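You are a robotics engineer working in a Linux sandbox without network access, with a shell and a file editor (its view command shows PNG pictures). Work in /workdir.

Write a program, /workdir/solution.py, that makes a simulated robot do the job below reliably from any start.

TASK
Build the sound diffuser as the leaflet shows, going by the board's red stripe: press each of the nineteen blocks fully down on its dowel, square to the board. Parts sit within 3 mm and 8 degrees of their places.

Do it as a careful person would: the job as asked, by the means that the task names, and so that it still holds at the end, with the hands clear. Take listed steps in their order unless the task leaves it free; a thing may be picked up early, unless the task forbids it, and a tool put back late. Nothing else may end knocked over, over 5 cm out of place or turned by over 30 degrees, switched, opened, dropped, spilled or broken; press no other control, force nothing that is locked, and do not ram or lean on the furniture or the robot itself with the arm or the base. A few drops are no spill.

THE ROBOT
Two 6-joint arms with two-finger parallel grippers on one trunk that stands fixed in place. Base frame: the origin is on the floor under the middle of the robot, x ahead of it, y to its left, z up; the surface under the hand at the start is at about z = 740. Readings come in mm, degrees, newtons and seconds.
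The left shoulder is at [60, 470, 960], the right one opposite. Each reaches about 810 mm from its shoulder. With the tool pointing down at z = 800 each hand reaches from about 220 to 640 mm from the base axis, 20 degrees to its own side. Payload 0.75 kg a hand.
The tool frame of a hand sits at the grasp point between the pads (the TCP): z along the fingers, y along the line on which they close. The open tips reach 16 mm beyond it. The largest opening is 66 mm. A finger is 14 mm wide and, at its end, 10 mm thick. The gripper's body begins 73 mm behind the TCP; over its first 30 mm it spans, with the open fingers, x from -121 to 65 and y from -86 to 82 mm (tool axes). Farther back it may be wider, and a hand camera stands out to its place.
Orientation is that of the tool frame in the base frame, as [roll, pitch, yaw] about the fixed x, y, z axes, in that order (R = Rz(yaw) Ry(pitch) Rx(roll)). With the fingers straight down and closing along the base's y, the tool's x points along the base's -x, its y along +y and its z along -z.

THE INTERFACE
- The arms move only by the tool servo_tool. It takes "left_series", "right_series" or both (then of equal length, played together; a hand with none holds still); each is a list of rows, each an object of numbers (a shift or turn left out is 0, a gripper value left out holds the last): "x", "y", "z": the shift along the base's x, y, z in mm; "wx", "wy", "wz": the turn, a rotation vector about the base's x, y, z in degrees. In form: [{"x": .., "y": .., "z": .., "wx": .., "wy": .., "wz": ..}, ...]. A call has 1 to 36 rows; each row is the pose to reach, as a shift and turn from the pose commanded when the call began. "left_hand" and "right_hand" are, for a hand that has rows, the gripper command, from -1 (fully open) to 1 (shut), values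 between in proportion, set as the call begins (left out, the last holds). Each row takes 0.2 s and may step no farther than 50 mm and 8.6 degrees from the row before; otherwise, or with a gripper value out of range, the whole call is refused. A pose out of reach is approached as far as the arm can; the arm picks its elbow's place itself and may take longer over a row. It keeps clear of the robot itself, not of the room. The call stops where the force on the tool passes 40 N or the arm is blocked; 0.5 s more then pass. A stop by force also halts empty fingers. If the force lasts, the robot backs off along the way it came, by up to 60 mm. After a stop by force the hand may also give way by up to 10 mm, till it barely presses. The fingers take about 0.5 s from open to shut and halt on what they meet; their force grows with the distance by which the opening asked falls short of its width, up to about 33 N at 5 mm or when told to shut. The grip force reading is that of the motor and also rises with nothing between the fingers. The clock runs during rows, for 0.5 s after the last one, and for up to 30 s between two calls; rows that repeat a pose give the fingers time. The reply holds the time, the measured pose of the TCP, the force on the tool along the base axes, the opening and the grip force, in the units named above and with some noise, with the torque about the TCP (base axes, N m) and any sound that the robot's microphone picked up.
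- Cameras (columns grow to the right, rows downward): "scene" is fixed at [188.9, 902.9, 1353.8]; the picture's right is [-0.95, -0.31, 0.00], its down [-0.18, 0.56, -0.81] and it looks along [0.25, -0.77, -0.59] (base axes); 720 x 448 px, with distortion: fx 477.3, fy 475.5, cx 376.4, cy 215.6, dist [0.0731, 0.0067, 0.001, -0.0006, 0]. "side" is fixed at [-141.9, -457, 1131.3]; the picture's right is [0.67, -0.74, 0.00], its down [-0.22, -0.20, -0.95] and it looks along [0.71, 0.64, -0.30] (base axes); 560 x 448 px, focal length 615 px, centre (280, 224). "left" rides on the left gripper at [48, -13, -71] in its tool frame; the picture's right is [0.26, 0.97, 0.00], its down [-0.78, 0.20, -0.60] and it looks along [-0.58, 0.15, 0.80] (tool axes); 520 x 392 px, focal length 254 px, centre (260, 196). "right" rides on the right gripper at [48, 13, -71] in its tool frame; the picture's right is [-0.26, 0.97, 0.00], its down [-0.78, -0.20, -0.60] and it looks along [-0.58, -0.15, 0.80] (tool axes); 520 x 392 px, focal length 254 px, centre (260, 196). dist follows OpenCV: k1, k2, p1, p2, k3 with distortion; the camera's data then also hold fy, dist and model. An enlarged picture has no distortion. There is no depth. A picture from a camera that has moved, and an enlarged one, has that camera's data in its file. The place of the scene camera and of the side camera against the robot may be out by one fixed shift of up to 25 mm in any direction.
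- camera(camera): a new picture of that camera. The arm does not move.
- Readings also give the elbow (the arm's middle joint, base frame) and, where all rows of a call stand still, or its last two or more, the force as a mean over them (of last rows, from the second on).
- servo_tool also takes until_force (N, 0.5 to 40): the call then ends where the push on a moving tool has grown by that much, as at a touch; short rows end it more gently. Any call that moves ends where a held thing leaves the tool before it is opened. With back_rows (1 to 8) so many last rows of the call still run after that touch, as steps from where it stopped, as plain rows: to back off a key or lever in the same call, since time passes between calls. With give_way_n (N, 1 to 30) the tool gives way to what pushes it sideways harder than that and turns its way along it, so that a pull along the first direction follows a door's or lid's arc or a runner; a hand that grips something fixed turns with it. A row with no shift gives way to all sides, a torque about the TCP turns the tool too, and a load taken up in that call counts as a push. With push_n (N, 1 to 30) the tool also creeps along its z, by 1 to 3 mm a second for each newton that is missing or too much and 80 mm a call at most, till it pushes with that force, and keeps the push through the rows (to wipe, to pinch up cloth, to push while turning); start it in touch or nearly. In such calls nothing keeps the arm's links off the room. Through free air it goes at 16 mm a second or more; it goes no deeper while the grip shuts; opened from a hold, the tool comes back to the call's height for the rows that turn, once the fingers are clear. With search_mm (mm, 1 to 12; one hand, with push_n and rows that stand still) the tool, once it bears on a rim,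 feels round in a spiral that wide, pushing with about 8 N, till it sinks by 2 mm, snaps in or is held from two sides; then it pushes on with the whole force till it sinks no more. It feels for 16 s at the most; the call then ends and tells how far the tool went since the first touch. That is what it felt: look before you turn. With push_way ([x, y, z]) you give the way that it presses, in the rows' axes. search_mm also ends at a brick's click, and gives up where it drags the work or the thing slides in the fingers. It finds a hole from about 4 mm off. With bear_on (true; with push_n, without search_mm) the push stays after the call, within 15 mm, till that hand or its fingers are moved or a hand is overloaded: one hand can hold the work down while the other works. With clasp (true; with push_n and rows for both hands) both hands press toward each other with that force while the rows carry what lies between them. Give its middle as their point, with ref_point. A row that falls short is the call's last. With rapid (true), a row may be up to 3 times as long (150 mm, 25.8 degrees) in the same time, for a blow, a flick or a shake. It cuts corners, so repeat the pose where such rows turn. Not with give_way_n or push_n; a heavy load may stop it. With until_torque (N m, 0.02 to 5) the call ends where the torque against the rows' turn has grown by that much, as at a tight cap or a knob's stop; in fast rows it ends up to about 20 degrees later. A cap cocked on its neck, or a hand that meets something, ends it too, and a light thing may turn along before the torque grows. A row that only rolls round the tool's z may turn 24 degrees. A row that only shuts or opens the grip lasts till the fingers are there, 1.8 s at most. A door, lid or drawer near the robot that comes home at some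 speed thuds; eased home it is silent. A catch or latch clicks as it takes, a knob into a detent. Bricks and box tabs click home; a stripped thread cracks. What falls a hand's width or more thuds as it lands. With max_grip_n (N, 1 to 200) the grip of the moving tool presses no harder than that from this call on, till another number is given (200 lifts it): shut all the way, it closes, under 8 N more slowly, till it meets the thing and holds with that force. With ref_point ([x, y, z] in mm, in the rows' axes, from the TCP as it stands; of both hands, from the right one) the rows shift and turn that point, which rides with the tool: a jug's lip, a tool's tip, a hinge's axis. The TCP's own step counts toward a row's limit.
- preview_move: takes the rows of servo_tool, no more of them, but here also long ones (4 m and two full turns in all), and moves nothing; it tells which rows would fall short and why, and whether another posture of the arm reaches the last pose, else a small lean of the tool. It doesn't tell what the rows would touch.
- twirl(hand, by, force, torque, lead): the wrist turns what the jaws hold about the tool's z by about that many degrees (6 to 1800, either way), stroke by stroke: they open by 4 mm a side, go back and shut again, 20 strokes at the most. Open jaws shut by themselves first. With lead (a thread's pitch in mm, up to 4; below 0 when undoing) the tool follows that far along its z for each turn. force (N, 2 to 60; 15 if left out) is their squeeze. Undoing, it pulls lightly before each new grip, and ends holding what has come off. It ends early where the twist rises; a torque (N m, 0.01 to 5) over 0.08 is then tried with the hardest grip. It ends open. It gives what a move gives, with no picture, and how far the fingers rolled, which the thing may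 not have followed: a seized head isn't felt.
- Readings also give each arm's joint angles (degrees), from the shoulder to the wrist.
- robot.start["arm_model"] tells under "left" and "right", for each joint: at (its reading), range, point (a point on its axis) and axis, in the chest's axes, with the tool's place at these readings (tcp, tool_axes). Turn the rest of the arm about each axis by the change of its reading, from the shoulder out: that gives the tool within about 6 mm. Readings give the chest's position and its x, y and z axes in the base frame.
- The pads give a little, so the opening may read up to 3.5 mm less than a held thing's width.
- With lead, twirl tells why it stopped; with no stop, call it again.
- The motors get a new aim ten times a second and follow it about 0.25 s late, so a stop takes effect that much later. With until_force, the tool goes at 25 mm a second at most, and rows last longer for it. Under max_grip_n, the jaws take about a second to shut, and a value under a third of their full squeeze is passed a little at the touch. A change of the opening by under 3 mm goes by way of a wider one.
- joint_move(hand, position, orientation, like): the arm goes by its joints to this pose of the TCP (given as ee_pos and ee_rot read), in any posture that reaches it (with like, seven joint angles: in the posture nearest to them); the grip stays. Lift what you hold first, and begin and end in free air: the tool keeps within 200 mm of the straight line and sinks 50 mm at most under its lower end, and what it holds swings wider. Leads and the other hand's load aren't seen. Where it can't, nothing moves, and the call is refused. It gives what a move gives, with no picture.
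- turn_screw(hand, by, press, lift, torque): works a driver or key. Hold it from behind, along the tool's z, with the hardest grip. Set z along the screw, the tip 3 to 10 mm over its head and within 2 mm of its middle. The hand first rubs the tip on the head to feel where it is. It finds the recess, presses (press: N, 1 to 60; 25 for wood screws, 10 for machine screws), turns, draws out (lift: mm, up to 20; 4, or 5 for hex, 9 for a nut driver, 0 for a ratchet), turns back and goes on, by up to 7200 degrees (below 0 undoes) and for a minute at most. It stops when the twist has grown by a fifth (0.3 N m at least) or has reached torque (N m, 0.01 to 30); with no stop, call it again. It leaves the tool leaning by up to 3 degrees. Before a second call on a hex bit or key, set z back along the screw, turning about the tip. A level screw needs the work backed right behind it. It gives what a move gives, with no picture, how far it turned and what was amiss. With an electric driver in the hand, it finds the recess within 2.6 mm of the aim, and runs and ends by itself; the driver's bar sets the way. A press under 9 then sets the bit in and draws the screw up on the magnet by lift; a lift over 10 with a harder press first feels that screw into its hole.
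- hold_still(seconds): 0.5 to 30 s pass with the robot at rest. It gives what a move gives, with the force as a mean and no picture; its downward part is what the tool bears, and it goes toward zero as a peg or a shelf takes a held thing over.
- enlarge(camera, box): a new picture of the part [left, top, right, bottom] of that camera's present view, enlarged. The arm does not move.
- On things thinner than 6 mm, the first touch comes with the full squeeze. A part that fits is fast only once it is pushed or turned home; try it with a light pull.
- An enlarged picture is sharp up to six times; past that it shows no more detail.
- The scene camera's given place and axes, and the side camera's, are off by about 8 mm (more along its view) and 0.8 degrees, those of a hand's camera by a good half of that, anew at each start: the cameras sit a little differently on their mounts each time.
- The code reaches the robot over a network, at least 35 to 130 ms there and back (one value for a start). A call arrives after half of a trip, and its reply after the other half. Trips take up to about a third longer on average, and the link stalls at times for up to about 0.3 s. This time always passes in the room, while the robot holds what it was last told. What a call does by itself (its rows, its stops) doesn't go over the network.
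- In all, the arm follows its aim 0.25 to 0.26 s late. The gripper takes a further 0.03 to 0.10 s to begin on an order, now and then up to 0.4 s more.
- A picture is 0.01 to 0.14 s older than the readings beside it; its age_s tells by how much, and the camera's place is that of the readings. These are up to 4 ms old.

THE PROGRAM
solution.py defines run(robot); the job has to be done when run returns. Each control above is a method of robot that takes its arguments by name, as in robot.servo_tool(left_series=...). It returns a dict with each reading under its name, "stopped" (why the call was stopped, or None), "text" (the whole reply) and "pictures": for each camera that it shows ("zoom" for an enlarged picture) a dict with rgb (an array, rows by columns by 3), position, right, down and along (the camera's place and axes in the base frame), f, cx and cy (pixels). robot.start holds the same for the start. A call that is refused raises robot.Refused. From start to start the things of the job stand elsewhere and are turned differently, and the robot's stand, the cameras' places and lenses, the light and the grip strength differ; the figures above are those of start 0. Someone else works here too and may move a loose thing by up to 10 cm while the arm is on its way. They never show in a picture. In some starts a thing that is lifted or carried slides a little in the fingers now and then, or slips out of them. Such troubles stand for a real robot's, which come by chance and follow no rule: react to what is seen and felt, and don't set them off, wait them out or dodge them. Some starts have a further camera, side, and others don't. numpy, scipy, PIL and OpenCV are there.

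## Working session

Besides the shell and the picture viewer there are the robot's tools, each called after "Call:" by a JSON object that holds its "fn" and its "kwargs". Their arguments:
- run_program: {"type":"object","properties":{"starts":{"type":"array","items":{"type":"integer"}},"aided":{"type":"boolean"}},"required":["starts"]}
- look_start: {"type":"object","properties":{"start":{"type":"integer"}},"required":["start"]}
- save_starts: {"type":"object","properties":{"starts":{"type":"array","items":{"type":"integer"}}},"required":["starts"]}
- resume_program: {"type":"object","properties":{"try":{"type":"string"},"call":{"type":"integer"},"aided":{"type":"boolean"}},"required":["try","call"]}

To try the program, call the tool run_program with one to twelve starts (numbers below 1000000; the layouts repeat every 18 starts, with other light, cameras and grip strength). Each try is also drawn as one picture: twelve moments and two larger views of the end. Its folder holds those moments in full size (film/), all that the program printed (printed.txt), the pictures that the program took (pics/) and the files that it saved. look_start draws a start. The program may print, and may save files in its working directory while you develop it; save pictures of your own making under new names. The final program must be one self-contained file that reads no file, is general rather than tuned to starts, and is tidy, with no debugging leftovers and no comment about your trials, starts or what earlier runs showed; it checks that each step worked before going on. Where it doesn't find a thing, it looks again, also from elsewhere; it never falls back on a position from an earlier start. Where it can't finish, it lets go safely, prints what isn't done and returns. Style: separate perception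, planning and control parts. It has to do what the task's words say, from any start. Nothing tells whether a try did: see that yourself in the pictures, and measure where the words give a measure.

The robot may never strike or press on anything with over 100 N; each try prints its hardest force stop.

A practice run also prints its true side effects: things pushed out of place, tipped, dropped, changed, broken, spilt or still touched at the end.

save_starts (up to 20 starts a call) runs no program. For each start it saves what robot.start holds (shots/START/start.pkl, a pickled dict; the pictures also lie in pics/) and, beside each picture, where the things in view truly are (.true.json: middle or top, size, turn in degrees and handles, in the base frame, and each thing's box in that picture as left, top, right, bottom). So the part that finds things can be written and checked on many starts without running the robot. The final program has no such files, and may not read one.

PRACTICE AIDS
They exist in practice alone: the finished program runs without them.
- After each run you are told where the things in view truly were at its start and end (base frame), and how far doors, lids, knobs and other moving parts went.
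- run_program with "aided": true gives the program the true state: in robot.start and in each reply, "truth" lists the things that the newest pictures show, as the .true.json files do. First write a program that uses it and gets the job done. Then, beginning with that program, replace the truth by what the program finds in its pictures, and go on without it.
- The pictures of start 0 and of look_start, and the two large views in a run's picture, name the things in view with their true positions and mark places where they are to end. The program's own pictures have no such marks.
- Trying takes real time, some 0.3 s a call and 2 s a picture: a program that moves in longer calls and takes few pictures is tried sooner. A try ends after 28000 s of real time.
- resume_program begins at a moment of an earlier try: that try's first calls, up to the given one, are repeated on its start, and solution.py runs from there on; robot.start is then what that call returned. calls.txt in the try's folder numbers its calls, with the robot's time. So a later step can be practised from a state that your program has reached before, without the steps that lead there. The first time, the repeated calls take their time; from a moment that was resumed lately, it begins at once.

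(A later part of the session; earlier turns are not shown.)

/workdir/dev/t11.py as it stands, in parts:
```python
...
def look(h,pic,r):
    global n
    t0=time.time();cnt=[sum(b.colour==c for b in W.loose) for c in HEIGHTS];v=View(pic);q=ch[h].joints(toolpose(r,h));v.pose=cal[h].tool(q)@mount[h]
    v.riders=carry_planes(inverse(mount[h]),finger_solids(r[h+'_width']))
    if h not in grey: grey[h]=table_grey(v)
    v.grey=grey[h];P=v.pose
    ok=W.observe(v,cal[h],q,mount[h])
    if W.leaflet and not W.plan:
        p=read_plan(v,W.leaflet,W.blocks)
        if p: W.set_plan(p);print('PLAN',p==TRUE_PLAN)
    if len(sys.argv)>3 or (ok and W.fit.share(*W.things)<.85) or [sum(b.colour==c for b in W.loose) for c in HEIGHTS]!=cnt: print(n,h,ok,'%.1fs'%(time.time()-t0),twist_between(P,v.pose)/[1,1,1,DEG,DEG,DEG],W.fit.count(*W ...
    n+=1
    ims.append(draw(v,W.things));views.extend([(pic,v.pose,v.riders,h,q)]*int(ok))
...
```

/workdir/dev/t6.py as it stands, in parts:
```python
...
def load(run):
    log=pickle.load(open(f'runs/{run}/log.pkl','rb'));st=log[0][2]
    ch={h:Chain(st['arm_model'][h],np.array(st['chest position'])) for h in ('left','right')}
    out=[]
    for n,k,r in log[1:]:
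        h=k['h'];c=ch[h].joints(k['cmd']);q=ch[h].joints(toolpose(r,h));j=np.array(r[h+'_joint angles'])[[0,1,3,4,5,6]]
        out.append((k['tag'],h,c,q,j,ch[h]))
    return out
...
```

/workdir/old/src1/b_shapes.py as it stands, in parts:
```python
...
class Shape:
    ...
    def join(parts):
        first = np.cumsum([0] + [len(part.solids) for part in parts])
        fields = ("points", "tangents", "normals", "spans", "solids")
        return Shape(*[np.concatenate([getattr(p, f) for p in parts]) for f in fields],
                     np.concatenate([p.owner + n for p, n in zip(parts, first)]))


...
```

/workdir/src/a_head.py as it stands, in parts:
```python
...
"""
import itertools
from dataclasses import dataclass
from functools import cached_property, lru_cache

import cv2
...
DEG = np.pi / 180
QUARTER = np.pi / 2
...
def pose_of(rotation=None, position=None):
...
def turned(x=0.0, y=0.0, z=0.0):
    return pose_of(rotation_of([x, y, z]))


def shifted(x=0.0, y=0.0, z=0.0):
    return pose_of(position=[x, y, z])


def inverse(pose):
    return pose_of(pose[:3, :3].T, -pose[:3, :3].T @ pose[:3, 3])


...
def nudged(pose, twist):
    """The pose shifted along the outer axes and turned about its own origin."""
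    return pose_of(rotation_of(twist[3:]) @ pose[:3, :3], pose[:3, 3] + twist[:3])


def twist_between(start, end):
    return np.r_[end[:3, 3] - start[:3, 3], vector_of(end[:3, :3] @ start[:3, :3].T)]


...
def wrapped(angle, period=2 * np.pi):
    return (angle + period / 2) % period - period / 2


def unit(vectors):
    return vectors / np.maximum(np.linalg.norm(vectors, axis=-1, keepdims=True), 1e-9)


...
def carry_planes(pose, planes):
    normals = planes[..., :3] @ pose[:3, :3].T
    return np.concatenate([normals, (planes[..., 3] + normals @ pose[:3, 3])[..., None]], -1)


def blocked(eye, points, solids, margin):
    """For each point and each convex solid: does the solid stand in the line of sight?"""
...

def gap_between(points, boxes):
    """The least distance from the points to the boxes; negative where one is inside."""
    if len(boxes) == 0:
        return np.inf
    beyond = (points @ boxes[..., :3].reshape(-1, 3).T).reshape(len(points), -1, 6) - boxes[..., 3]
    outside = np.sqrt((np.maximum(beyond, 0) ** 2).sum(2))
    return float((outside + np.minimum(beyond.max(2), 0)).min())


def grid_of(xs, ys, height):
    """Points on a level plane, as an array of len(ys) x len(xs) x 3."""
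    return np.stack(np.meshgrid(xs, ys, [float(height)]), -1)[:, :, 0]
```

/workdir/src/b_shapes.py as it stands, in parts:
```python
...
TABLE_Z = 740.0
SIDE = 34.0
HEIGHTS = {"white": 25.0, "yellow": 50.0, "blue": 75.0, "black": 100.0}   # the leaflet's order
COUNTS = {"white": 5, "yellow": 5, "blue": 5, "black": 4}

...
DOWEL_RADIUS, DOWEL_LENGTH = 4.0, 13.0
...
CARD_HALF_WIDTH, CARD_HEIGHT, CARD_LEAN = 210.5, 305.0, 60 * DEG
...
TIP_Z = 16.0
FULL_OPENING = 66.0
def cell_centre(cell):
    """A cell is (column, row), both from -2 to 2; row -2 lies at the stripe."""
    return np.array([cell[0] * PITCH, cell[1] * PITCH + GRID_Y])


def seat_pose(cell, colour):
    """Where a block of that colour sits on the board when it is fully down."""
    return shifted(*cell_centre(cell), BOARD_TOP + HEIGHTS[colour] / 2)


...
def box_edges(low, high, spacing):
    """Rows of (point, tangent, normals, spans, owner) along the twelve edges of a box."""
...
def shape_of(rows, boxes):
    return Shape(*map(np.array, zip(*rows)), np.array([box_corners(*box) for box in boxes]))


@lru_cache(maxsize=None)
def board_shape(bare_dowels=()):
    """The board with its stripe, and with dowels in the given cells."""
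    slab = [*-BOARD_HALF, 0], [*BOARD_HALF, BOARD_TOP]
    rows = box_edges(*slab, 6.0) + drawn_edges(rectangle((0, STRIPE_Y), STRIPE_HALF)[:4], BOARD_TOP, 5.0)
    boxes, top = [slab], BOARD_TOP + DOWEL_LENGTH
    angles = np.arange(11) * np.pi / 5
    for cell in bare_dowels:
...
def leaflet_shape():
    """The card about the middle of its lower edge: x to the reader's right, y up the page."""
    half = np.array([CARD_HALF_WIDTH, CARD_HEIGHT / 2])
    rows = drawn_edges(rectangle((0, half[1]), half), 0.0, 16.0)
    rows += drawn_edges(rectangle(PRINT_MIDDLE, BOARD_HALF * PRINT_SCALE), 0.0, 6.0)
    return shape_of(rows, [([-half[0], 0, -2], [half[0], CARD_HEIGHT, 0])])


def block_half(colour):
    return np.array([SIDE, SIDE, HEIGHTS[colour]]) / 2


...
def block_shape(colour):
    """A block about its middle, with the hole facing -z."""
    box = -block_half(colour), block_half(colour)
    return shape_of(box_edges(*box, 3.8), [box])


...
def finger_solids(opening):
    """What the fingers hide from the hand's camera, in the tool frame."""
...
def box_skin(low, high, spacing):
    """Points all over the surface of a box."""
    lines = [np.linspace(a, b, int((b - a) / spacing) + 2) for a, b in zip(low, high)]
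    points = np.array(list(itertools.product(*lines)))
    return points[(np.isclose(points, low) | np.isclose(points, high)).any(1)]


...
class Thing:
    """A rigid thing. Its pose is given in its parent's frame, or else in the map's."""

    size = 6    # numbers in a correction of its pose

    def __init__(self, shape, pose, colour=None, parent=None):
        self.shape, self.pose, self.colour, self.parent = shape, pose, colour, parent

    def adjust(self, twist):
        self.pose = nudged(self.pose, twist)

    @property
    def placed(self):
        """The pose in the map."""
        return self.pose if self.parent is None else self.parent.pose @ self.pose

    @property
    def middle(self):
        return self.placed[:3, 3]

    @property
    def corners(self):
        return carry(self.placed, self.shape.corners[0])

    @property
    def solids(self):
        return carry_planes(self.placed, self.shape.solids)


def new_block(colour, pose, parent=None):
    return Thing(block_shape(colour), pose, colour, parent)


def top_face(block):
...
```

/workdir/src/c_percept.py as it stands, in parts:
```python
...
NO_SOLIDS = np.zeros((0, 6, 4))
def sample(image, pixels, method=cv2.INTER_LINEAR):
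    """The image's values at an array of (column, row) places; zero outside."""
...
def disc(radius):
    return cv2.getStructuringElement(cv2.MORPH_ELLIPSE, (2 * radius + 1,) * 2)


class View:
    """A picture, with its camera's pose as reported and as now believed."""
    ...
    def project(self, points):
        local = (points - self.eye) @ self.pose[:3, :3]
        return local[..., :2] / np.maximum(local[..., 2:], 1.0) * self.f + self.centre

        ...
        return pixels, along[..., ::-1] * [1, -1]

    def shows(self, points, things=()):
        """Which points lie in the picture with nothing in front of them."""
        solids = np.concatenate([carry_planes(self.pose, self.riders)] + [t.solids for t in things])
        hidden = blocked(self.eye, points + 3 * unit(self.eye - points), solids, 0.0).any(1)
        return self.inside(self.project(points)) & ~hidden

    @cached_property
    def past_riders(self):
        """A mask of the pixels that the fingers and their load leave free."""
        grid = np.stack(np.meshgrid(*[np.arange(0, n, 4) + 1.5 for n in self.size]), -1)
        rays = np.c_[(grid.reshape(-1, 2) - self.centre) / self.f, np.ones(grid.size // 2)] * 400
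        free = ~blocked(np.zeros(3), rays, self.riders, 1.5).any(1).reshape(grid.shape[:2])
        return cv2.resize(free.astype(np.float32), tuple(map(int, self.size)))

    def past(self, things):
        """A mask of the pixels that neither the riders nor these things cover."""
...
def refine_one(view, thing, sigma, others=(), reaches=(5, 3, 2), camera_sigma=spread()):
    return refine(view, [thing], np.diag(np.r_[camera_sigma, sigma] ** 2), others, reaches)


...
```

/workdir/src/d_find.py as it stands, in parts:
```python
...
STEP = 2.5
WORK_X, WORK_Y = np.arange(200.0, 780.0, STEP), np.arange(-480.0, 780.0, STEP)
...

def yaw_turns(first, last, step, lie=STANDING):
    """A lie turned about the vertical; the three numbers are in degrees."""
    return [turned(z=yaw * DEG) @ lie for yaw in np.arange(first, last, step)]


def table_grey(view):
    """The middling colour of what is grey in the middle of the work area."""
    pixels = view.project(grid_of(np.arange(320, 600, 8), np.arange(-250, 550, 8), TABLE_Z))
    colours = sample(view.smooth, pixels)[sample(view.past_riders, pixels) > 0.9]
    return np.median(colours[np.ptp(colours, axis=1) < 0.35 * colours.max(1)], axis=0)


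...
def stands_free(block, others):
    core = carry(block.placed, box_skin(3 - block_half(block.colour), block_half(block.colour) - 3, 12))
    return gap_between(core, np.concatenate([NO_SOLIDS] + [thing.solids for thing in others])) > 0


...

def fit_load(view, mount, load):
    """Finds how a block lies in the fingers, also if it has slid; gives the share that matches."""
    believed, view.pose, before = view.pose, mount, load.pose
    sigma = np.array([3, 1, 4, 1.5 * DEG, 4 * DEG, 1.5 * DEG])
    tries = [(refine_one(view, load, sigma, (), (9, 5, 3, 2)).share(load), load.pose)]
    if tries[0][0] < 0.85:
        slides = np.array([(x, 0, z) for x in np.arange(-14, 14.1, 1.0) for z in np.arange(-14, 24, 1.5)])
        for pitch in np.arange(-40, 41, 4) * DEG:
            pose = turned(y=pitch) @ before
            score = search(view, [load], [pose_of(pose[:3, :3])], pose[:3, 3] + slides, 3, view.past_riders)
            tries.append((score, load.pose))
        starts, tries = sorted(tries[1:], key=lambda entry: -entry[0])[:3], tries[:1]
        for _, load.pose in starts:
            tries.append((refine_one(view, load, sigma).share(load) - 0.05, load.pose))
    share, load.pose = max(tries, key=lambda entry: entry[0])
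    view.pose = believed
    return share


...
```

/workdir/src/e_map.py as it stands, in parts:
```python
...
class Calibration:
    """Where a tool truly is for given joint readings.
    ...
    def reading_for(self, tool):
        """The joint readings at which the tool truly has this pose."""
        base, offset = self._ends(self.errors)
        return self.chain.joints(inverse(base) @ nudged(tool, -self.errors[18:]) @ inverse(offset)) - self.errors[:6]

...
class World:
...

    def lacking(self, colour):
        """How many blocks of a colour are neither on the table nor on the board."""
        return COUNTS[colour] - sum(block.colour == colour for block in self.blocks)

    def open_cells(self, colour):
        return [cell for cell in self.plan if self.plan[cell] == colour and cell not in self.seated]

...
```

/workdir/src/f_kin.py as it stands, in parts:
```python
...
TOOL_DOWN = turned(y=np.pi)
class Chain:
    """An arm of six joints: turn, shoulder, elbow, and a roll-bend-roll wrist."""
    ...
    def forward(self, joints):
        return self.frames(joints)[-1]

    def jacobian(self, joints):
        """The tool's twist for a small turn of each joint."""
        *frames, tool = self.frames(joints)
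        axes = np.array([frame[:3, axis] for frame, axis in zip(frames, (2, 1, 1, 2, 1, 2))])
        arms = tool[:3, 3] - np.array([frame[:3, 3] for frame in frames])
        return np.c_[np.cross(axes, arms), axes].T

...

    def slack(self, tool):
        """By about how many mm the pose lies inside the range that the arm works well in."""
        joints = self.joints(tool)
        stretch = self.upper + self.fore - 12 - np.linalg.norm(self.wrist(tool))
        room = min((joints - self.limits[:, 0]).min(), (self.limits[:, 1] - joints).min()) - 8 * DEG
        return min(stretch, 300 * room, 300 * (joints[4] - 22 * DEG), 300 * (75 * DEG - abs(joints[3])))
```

```bash
cd /workdir && python3 - <<'EOF'
def sub(fn,a,b,n=1):
    s=open(fn).read(); assert s.count(a)>=1,(fn,a); open(fn,'w').write(s.replace(a,b))
sub('src/b_shapes.py','''    box = -block_half(colour), block_half(colour)
    return shape_of(box_edges(*box, 3.8), [box])''','''    half = block_half(colour)
    return shape_of(box_edges(BEVEL - half, half - BEVEL, 3.8), [(-half, half)])''')
sub('src/b_shapes.py','''SIDE = 34.0
''','''SIDE = 34.0
BEVEL = np.array([0.19, 0.19, 0.0])       # a block's edges show that far inside its outline
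''')
sub('src/b_shapes.py','''[([-half[0], 0, -2], [half[0], CARD_HEIGHT, 0])])''','''[([-half[0], 0, -40], [half[0], CARD_HEIGHT, 0])])''')
sub('src/a_head.py','''


def gap_between''','''

def gap_between''')
sub('src/c_percept.py','''    @cached_property
    def past_riders(self):''','''    def add_riders(self, solids):
        self.riders = np.concatenate([self.riders, solids])
        self.__dict__.pop("past_riders", None)

    @cached_property
    def past_riders(self):''')
s=open('src/f_kin.py').read()
s=s[:s.index('    def slack(')]+'''    def slack(self, joints):
        """By about how many mm a posture lies inside the range that the arm works well in."""
        a, b = self.upper, self.fore
        stretch = a + b - 12 - np.sqrt(a * a + b * b + 2 * a * b * np.cos(joints[2] - self.crank))
        room = min((joints - self.limits[:, 0]).min(), (self.limits[:, 1] - joints).min()) - 8 * DEG
        return min(stretch, 300 * room, 300 * (joints[4] - 22 * DEG), 300 * (75 * DEG - abs(joints[3])))

    def lag(self, joints, heading):
        """By how much each joint stays behind its command: its sag, and friction against its heading."""
        frames = self.frames(joints)
        upper, fore, hand = np.diff([frames[k][:3, 3] for k in (1, 2, 4, 6)], axis=0) @ frames[0][:3, 0] / 100
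        lever = -self.jacobian(joints)[2] / 100
        sag = [0, -0.314 * upper - 0.191 * fore - 0.155 * hand, -0.141 * fore + 0.31 * hand,
               -0.225 * lever[3], -0.082 * lever[4], 0]
        friction = np.array([0.168, 0.103 + 0.147 * abs(upper + fore), 0.345, 0.184, 0.234, 0.125])
        return (sag + heading * friction) * DEG
'''
open('src/f_kin.py','w').write(s)
sub('src/d_find.py','''def fit_load(view, mount, load):
    """Finds how a block lies in the fingers, also if it has slid; gives the share that matches."""
    believed, view.pose, before = view.pose, mount, load.pose
''','''def fit_load(view, mount, load, others):
    """Finds how a block lies in the fingers, also if it has slid; gives the share that matches."""
    believed, view.pose, before = view.pose, mount, load.pose
    others = [Thing(thing.shape, mount @ inverse(believed) @ thing.placed) for thing in others]
''')
sub('src/d_find.py','refine_one(view, load, sigma, (), (9, 5, 3, 2))','refine_one(view, load, sigma, others, (9, 5, 3, 2))')
sub('src/d_find.py','refine_one(view, load, sigma).share(load) - 0.05','refine_one(view, load, sigma, others).share(load) - 0.05')
sub('src/d_find.py','''def table_grey(view):
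    """The middling colour of what is grey in the middle of the work area."""
    pixels = view.project(grid_of(np.arange(320, 600, 8), np.arange(-250, 550, 8), TABLE_Z))
    colours = sample(view.smooth, pixels)[sample(view.past_riders, pixels) > 0.9]
''','''def table_grey(views):
    """The middling colour of what is grey in the middle of the work area."""
    grid = grid_of(np.arange(320, 600, 8), np.arange(-250, 550, 8), TABLE_Z)
    colours = np.concatenate([sample(view.smooth, view.project(grid))[
        sample(view.past_riders, view.project(grid)) > 0.9] for view in views])
''')
sub('dev/t11.py','table_grey(v)','table_grey([v])')
EOF
cat > src/h_control.py <<'EOF'


# ======================================================================================
# Control: one arm with its gripper and its camera
# ======================================================================================

ROW_KEYS = ("x", "y", "z", "wx", "wy", "wz")
ROW_UNITS = np.array([1, 1, 1, DEG, DEG, DEG])
JOINT_STIFFNESS = np.array([280.0, 280.0, 280.0, 40.0, 40.0, 40.0]) * 1000    # N mm per radian
DEAD_ZONE = np.array([0.04, 0.04, 0.04, 0.1, 0.1, 0.1]) * DEG


class Setback(Exception):
    """A step went wrong, and the job has to be planned anew."""


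class Arm:
    """One arm. Its aims are true tool poses in the map; the lag of its joints is allowed for."""

    def __init__(self, robot, side):
        self.robot, self.side = robot, side
        self.chain = Chain(robot.start["arm_model"][side], np.array(robot.start["chest position"]))
        self.calibration = Calibration(self.chain)
        self._take(robot.start)
        self.command = self.reading
        self.command_known = False
        self.trim = np.zeros(6)     # what the joints have lately lagged beyond the usual
        self.heard = ""
        self.nominal_mount = inverse(self.reading) @ View(robot.start["pictures"][side]).reported
        self.mount = self.nominal_mount     # the camera's pose in the tool frame
        self.grey = None
        self.load = None            # the block in the fingers, in the tool frame

    def _take(self, reply):
        turn = Rotation.from_euler("xyz", reply[self.side + "_ee_rot"], degrees=True).as_matrix()
        self.reading = pose_of(turn, reply[self.side + "_ee_pos"])
        self.opening = reply[self.side + "_width"]
        self.angles = reply[self.side + "_joint angles"]

    @property
    def joints(self):
        return self.chain.joints(self.reading)

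    @property
    def tool(self):
        return self.calibration.tool(self.joints)

    def slack(self, tool):
        return self.chain.slack(self.calibration.reading_for(tool))

    def take_bearings(self):
        """Commands the present pose outright, so that rows start from a known one. Needs free air."""
        if not self.command_known:
            pose = self.chain.forward(self.joints + self.chain.lag(self.joints, 0))
            angles = Rotation.from_matrix(pose[:3, :3]).as_euler("xyz", degrees=True)
            try:
                reply = self.robot.joint_move(hand=self.side, position=pose[:3, 3].tolist(),
                                              orientation=angles.tolist(), like=list(self.angles))
            except self.robot.Refused:
                return
            self._take(reply)
            self.command, self.command_known = pose, not reply["stopped"]

    def _send(self, commands, **options):
        """Plays commanded poses as rows."""
        rows = []
        for last, pose in zip([self.command] + commands, commands):
            twist = twist_between(last, pose)
            count = int(max(np.linalg.norm(twist[:3]) / 48, np.linalg.norm(twist[3:]) / (8 * DEG))) + 1
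            rows += [nudged(last, twist * (k + 1) / count) for k in range(count)]
        while rows:
            twists = list(itertools.takewhile(lambda twist: np.linalg.norm(twist[3:]) < 160 * DEG,
                                              (twist_between(self.command, row) for row in rows[:36])))
            series = [dict(zip(ROW_KEYS, map(float, twist / ROW_UNITS))) for twist in twists]
            reply = self.robot.servo_tool(**{self.side + "_series": series}, **options)
            self._take(reply)
            self.heard += " ".join(re.findall(r"heard: (.*)", reply["text"]))
            self.command, rows = rows[len(series) - 1], rows[len(series):]
            if reply["stopped"] or "out of reach" in reply["text"]:
                self.command, self.command_known = self.reading, False
                raise Setback(f"the {self.side} arm stopped: {reply['stopped'] or 'out of reach'}")

    def follow(self, path, push=0.0):
        """Goes through tool poses, one a row, and bears down with so many newtons at the end."""
        last, heading, commands = self.joints, np.zeros(6), []
        for k, pose in enumerate(path):
            aim = self.calibration.reading_for(pose)
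            moving = np.abs(aim - last) > DEAD_ZONE
            heading, last = np.where(moving, np.sign(aim - last), heading), np.where(moving, aim, last)
            lean = -self.chain.jacobian(aim)[2] * push * (k + 1) / len(path) / JOINT_STIFFNESS
            commands.append(self.chain.forward(aim + self.chain.lag(aim, heading) + self.trim + lean))
        self._send(commands)

    def travel(self, route):
        self.trim = np.zeros(6)
        self.follow(route)
        self.take_bearings()

    def glide(self, goal, step=8.0, push=0.0):
        """Goes straight to the goal, by so many mm a row, and slows down at the end."""
        start = self.tool
        twist = twist_between(start, goal)
        count = int(max(np.linalg.norm(twist[:3]) / step, np.linalg.norm(twist[3:]) / (3 * DEG)) * 1.5) + 2
        self.follow([nudged(start, twist * share) for share in np.sin(np.arange(1, count + 1) / count * QUARTER)], push)

    def miss(self, goal, reach=0.0):
        """How far a point so far along the tool lies from where the goal has it."""
        return carry(self.tool, [0, 0, reach]) - carry(goal, [0, 0, reach])

    def settle(self, goal, within, reach=0.0, tries=5):
        """Glides to a goal in free air, and corrects till it is within so many mm sideways."""
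        for _ in range(tries):
            self.glide(goal)
            miss = self.miss(goal, reach)
            if np.linalg.norm(miss * [1, 1, 0.5]) < within:
                return
            self.trim += np.clip(0.5 * (self.calibration.reading_for(goal) - self.joints), -0.15 * DEG, 0.15 * DEG)

    def relax(self):
        """Stops pushing, and stays where it is."""
        self.follow([self.tool] * 2)

    def set_opening(self, opening):
        self._send([self.command], **{self.side + "_hand": 1 - 2 * opening / FULL_OPENING})

    def holds_block(self):
        return SIDE - 4 < self.opening < SIDE + 2.5

    def snapshot(self):
        picture = self.robot.camera(camera=self.side)["pictures"][self.side]
        self.reading = View(picture).reported @ inverse(self.nominal_mount)
        return picture

    def view_of(self, picture):
        """A picture of this arm's camera as a view, posed as the calibration believes, and the joints then."""
        view = View(picture)
        joints = self.chain.joints(view.reported @ inverse(self.nominal_mount))
        view.pose, view.grey = self.calibration.tool(joints) @ self.mount, self.grey
        view.add_riders(carry_planes(inverse(self.mount), finger_solids(self.opening)))
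        return view, joints
EOF
cat > src/g_plan.py <<'EOF'


# ======================================================================================
# Planning: grips, routes and viewpoints
# ======================================================================================

PAD_Z = TIP_Z - 8           # the middle of what the pads grip with, in the tool frame
GRASP_OPENING, RELEASE_OPENING = 48.0, 43.0
HOVER = 22.0                # the fingertips wait that far over a block
FOREIGN_TOP = TABLE_Z + 100
SIGHT = unit(np.array([-0.3, 0.0, 1.0]))    # where a hand's camera sees past the fingers


class Room:
    """What a hand has to keep clear of."""

    def __init__(self, world, without=None):
        things = [thing for thing in world.things if thing is not without]
        self.boxes = np.concatenate([NO_SOLIDS] + [thing.solids for thing in things])
        corners = np.concatenate([np.zeros((0, 8, 3))] + [carry(t.placed, t.shape.corners) for t in things])
        self.low, self.high = corners.min(1), corners.max(1)
        self.from_foreign = cv2.distanceTransform((~world.foreign).astype(np.uint8), cv2.DIST_L2, 3) * STEP

    def gap(self, points, enough=25.0):
        """How far the points stay from the table and the kit, up to what is enough."""
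        near = ((self.low < points.max(0) + enough) & (self.high > points.min(0) - enough)).all(1)
        return min(enough, points[:, 2].min() - TABLE_Z, gap_between(points, self.boxes[near]))

    def foreign_gap(self, points):
        """How far the points stay from what else stands on the table."""
        beside = sample(np.float32(100 - np.minimum(self.from_foreign, 100)), grid_place(points))
        return np.hypot(100 - beside, np.maximum(points[:, 2] - FOREIGN_TOP, 0)).min()


@dataclass(frozen=True)
class Grip:
    """A way to hold a block: the tool leans by tilt degrees, and the pads lie depth mm below the top."""
    arm: object
    colour: str
    tilt: float
    depth: float

    @cached_property
    def pose(self):
        """The tool's pose in the block's frame."""
        return (shifted(z=HEIGHTS[self.colour] / 2 - self.depth) @ turned(y=-self.tilt * DEG)
                @ TOOL_DOWN @ shifted(z=-PAD_Z))

    @property
    def hover(self):
        return self.depth + TIP_Z - PAD_Z + HOVER

    @property
    def cost(self):
        return self.tilt ** 2 / 40 + 0.15 * abs(self.depth - HEIGHTS[self.colour] / 3)


@dataclass
class Move:
    """A block is to be taken with a grip, and go into a cell or else onto a spot of the table."""
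    cost: float
    block: Thing
    grip: Grip
    cell: tuple = None
    spot: np.ndarray = None


def station(arm, room, pose, grip_pose, rise, opening):
    """The cost of holding a block at a pose, and the best of the block's four like turns."""
    best = np.inf, None
    for quarter in range(4):
        turn = pose @ turned(z=quarter * QUARTER)
        tool = turn @ grip_pose
        slack = arm.slack(tool)
        if slack >= 0:
            slack = min(slack, arm.slack(shifted(z=rise) @ tool))
        if slack < 0:
            continue
        skin = carry(tool, hand_skin(opening))
        gap, joints = room.gap(skin, 10), arm.calibration.reading_for(tool)
        cost = (0.35 * (10 - gap) ** 2 + 0.3 * max(20 - slack, 0) + 2 * abs(joints[5]) + 3 * abs(joints[3])
                + 4 * max(10 - room.foreign_gap(skin), 0))
        if gap > 2 and cost < best[0]:
            best = cost, turn
    return best


def gates(world, cell):
    """What a block's foot passes on its way into a cell, from the top: height and room to the side."""
    levels = {DOWEL_LENGTH: np.zeros(2)}
    for other, block in world.seated.items():
        away = np.subtract(cell, other)
        if np.abs(away).max() == 1:
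            height = HEIGHTS[block.colour]
            levels[height] = levels.get(height, 0) + away / (away @ away) ** 1.5
    return [(height, np.clip(levels[height], -1, 1)) for height in sorted(levels, reverse=True)]


def within_reach(arm, tool):
    """The pose, leant outward as far as the arm needs to reach it."""
    out = unit((tool[:3, 3] - arm.chain.shoulder) * [1, 1, 0])
    for lean in np.arange(0, 40, 1.5) * DEG:
        pose = nudged(tool, np.r_[0, 0, 0, np.cross(out, [0, 0, 1]) * lean])
        if arm.slack(pose) > -3:
            return pose
    return tool


def eased(span):
    """Shares of a way that is so many full steps long, with a gentle start and end."""
    count = int(span * 1.5) + 2
    return (1 - np.cos(np.arange(1, count + 1) / count * np.pi)) / 2


def upright_leg(arm, tool, start, end):
    """Poses straight over the tool's, from one height to another."""
    if abs(end - start) < 1:
        return []
    return [within_reach(arm, shifted(z=start + share * (end - start) - tool[2, 3]) @ tool)
            for share in eased(abs(end - start) / 22)]


def level_leg(arm, start, end):
    """Poses at one height on which the arm swings by its joints."""
    first, last = arm.calibration.reading_for(start), arm.calibration.reading_for(end)
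    span = max(np.linalg.norm((end - start)[:3, 3]) / 28, np.abs(last - first).max() / (6 * DEG))
    poses = [arm.calibration.tool(first + share * (last - first)) for share in eased(span)]
    return [within_reach(arm, shifted(z=start[2, 3] - pose[2, 3]) @ pose) for pose in poses]


def route(arm, room, goal):
    """Up, across at the least height that is clear, and down to the goal."""
    start, body = arm.tool, hand_skin(round(arm.opening))
    if arm.load:
        body = np.r_[body, carry(arm.load.pose, block_skin(arm.load.colour))]
    lowest = max(start[2, 3], goal[2, 3])
    for top in np.arange(lowest, max(lowest, 1010) + 1, 12):
        ends = [within_reach(arm, shifted(z=top - pose[2, 3]) @ pose) for pose in (start, goal)]
        across = level_leg(arm, *ends)
        if all(room.gap(points) > 17 and room.foreign_gap(points) > 12
               for points in (carry(pose, body) for pose in ends + across)):
            break
    return upright_leg(arm, start, start[2, 3], top) + across + upright_leg(arm, goal, top, goal[2, 3])


class Planner:
    """Chooses what to do next, from the map and from what has failed so far."""

    RELAY_COST, FAILURE_COST = 22.0, 18.0

    def __init__(self, world, arms):
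        self.world, self.arms = world, arms
        self.failures = Counter()
        self.eyes = []      # the places that the cameras have looked from

    def grips(self, colour):
        depths = (9,) if colour == "white" else (11, 24)
        return [Grip(arm, colour, tilt, depth)
                for arm in self.arms for tilt in (0, -12, 12, 22, 32) for depth in depths]

    def grasp(self, grip, block):
        """The cost of taking a block, and its pose as the grip is to meet it."""
        return station(grip.arm, Room(self.world, block), block.placed, grip.pose, grip.hover, GRASP_OPENING)

    def seating(self, arm, grip_pose, cell):
        """The cost of pressing a block into a cell, and its pose there."""
        seat = self.world.board.pose @ seat_pose(cell, self.world.plan[cell])
        return station(arm, Room(self.world), seat, grip_pose, gates(self.world, cell)[0][0] + 8, RELEASE_OPENING)

    def _options(self, colour, target, cost_of):
        costs = {grip: cost_of(grip)[0] + self.FAILURE_COST * self.failures[target, grip]
                 for grip in self.grips(colour)}
        return {grip: cost for grip, cost in costs.items() if cost < np.inf}

    def next_move(self, colour):
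        """The best move toward the farthest open cell that can be served; None if there is none."""
        world = self.world
        picks = {block: self._options(colour, block, lambda grip: self.grasp(grip, block))
                 for block in world.loose if block.colour == colour}

        def distance(cell):
            place = carry(world.board.pose, [*cell_centre(cell), 0])
            return min(np.linalg.norm(place - arm.chain.shoulder) for arm in self.arms)

        for cell in sorted(world.open_cells(colour), key=distance, reverse=True):
            seats = self._options(colour, cell, lambda grip: self.seating(grip.arm, grip.pose, cell))
            moves = [Move(cost + seats[grip] + grip.cost, block, grip, cell)
                     for block in picks for grip, cost in picks[block].items() if grip in seats]
            best = min(moves, key=lambda move: move.cost, default=None)
            bound = best.cost if best else np.inf
            best = self._relay(picks, seats, bound) or best
            if best:
                return best
        return None

    def _relay(self, picks, seats, bound):
        """A move to a spot where another grip takes the block over, if that costs less than the bound."""
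        pairs = [(cost + first.cost + seats[second] + second.cost + self.RELAY_COST, block, first, second)
                 for block in picks for first, cost in picks[block].items() for second in seats if first != second]
        best = None
        for cost, block, first, second in sorted(pairs, key=lambda pair: pair[0])[:40]:
            if cost >= bound:
                break
            extra, spot = self.spot_for(block, [(grip.arm, grip.pose) for grip in (first, second)])
            if cost + extra < bound:
                bound, best = cost + extra - 5, Move(cost + extra, block, first, spot=spot)
        return best

    def spot_for(self, block, holds, near=None):
        """The cost and the pose of a free spot on the table where each of the holds can serve the block."""
        world, room = self.world, Room(self.world, block)
        places = world.free_places(block) + [0, 0, HEIGHTS[block.colour] / 2]
        strain = np.zeros(len(places))
        for arm, grip_pose in holds:
            wrist = carry(grip_pose, [0, 0, -arm.chain.hand])
            reach = np.hypot(np.linalg.norm((places - arm.chain.shoulder)[:, :2], axis=1) + wrist[0],
                             places[:, 2] + wrist[2] + 45 - arm.chain.shoulder[2])
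            strain = np.maximum(strain, reach - (arm.chain.upper + arm.chain.fore - 12))
        near = world.board.middle if near is None else near
        order = np.argsort(np.linalg.norm(places - near, axis=1))
        best = np.inf, None
        for place in places[order[strain[order] <= 0][:60:2]]:
            for pose in self._turns_at(place, holds):
                cost = 0.01 * np.linalg.norm(place - near)
                for arm, grip_pose in holds:
                    if cost < best[0]:
                        cost += 0.5 * station(arm, room, pose, grip_pose, 45, GRASP_OPENING)[0]
                best = min(best, (cost, pose), key=lambda entry: entry[0])
            if best[0] < 10:
                break
        return best

    @staticmethod
    def _turns_at(place, holds):
        """Poses at a place that face the arms, each alone and both at once."""
        yaws = [np.arctan2(*(place - arm.chain.shoulder)[1::-1]) for arm, _ in holds]
        between = yaws[0] + wrapped(yaws[-1] - yaws[0], QUARTER) / 2
        return [shifted(*place) @ turned(z=yaw) for yaw in (between, between + 30 * DEG, between - 30 * DEG)]

    def viewpoint(self, points, distance, arms=None):
        """An arm and a pose from which its camera sees the points, from a new side if it can."""
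        room, target, best = Room(self.world), points.mean(0), (np.inf, None, None)
        for arm, lean, yaw, far in itertools.product(arms or self.arms, (-15, 0, 15, 30, 45), range(-180, 180, 30),
                                                     (1.0, 1.3)):
            turn = turned(z=yaw * DEG) @ turned(y=-lean * DEG) @ TOOL_DOWN
            eye = target - carry(turn, SIGHT) * distance * far
            tool = shifted(*eye - carry(turn, arm.mount[:3, 3])) @ turn
            stale = sum(np.exp(-np.linalg.norm(eye - old) / 60) for old in self.eyes[-12:])
            cost = 0.02 * abs(lean) + far + 1.5 * stale + np.linalg.norm((tool - arm.tool)[:3, 3]) / 500
            if cost > best[0] or tool[2, 3] < FOREIGN_TOP + 40 or arm.slack(tool) < 3:
                continue
            cost += 6 * blocked(eye, points + 3 * unit(eye - points), room.boxes, 0.0).any(1).mean()
            if cost < best[0] and room.gap(carry(tool, hand_skin(FULL_OPENING))) >= 25:
                best = cost, arm, tool
        return best[1:]
EOF
python3 - <<'EOF'
def sub(fn,a,b,n=1):
    s=open(fn).read(); assert s.count(a)>=1,(fn,a); open(fn,'w').write(s.replace(a,b))
sub('/workdir/src/a_head.py','import itertools\n','import itertools\nimport re\nfrom collections import Counter\n')
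sub('/workdir/src/b_shapes.py','''@lru_cache(maxsize=None)
def hand_skin''','''@lru_cache(maxsize=None)
def block_skin(colour, inset=0.0):
    return box_skin(inset - block_half(colour), block_half(colour) - inset, 12)


@lru_cache(maxsize=None)
def hand_skin''')
sub('/workdir/src/d_find.py','''    core = carry(block.placed, box_skin(3 - block_half(block.colour), block_half(block.colour) - 3, 12))
''','''    core = carry(block.placed, block_skin(block.colour, 3.0))
''')
sub('/workdir/src/d_find.py','''def yaw_turns(''','''def grid_place(points):
    """The column and row of the work area's grid under each point."""
    return (points[..., :2] - [WORK_X[0], WORK_Y[0]]) / STEP


def footprints(things):
    """A mask of the work area's grid under the things."""
    mask = np.zeros((len(WORK_Y), len(WORK_X)), np.uint8)
    for thing in things:
        cv2.fillConvexPoly(mask, cv2.convexHull(np.round(grid_place(thing.corners)).astype(np.int32)), 1)
    return mask


def yaw_turns(''')
sub('/workdir/src/e_map.py','''    def lacking(self, colour):''','''    @property
    def table(self):
        """A mask of the work area's grid that the table spans."""
        mask = np.zeros(self.bare.shape, np.uint8)
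        if self.bare.any():
            cv2.fillConvexPoly(mask, cv2.convexHull(np.argwhere(self.bare)[:, ::-1].astype(np.int32)), 1)
        return mask

    @property
    def foreign(self):
        """Where something stands on the table that is not known as part of the kit."""
        odd = self.strange & ~self.bare & (cv2.erode(self.table, disc(4)) > cv2.dilate(footprints(self.things), disc(3)))
        return cv2.morphologyEx(odd.astype(np.uint8), cv2.MORPH_OPEN, disc(4)) > 0

    def free_places(self, block):
        """Points of the table where that block could stand, well clear of all else."""
        others = [thing for thing in self.things if thing is not block]
        ground = cv2.morphologyEx(self.bare.astype(np.uint8), cv2.MORPH_CLOSE, disc(3))
        free = cv2.erode(ground, disc(12), borderValue=0) > cv2.dilate(footprints(others), disc(16))
        return grid_of(WORK_X, WORK_Y, TABLE_Z)[::4, ::4][free[::4, ::4]]

    def lacking(self, colour):''')
EOF
df -h /workdir | tail -1; ls runs/007_start5/pics | head -5; tail -5 runs/007_start5/calls.txt | cut -c1-200; python3 - <<'EOF'
import pickle
L=pickle.load(open('/workdir/runs/007_start5/log.pkl','rb'))
print([r['text'] for n,k,r in L[1:] if 'heard' in r['text']][0])
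for n,k,r in L[1:]:
    if k.get('left_hand',-9)>-2: print(k['left_hand'],len(k['left_series']),r['left_width'],r['time_s'],end=' | ')
EOF
```

```text
/dev/vda        252G  1.9G   80G   3% /
000_left.json
000_left.png
000_right.json
000_right.png
000_scene.json
181 259.3 s servo_tool
182 260.4 s servo_tool
183 262.4 s servo_tool
184 262.6 s camera
185 264.3 s servo_tool
time_s: 59.6
left_ee_pos: [489.7, 206.3, 793.5]
left_ee_rot: [-180.0, 1.6, -175.4]
left_contact_force: [-4.6, 3.9, 4.5]
left_wrist_torque: [0.18, 0.16, -0.04]
left_width: 32.9
left_finger_force: 24.0
left_joint angles: [31.9, 41.1, 0.0, 79.7, -1.0, 58.0, 37.0]
left_elbow: [265.9, 341.1, 1148.0]
right_ee_pos: [327.6, -400.4, 1028.7]
right_ee_rot: [178.9, 1.1, -179.9]
right_contact_force: [1.1, 0.3, 0.3]
right_wrist_torque: [0.0, 0.04, 0.0]
right_width: 66.0
right_finger_force: 0.1
right_joint angles: [14.0, -16.1, 0.0, 113.1, 0.8, 81.7, 13.7]
right_elbow: [35.0, -476.2, 1265.1]
left joints allow a turn about the tool's z of: [210.0, -130.0]
chest position: [-0.2, -0.1, 960.0]
chest axes: [[1.0, 0.0, 0.0001], [0.0, 1.0, -0.0001], [-0.0001, 0.0001, 1.0]]
heard: snap
-0.5151515151515151 1 50.1 27.1 | 1.0 3 32.9 38.5 | -0.2727272727272727 1 42.0 67.4 | -0.5151515151515151 1 50.0 72.2 | 1.0 3 33.5 85.2 | -0.2727272727272727 1 41.8 116.4 | -0.5151515151515151 1 49.6 121.4 | 1.0 3 33.1 133.8 | -0.2727272727272727 1 42.0 165.2 | -0.5151515151515151 1 50.0 170.1 | 1.0 3 33.0 180.8 | -0.2727272727272727 1 42.6 212.2 | -0.5151515151515151 1 50.3 217.0 | 1.0 3 32.9 229.5 | -0.2727272727272727 1 42.1 260.4 | 
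```

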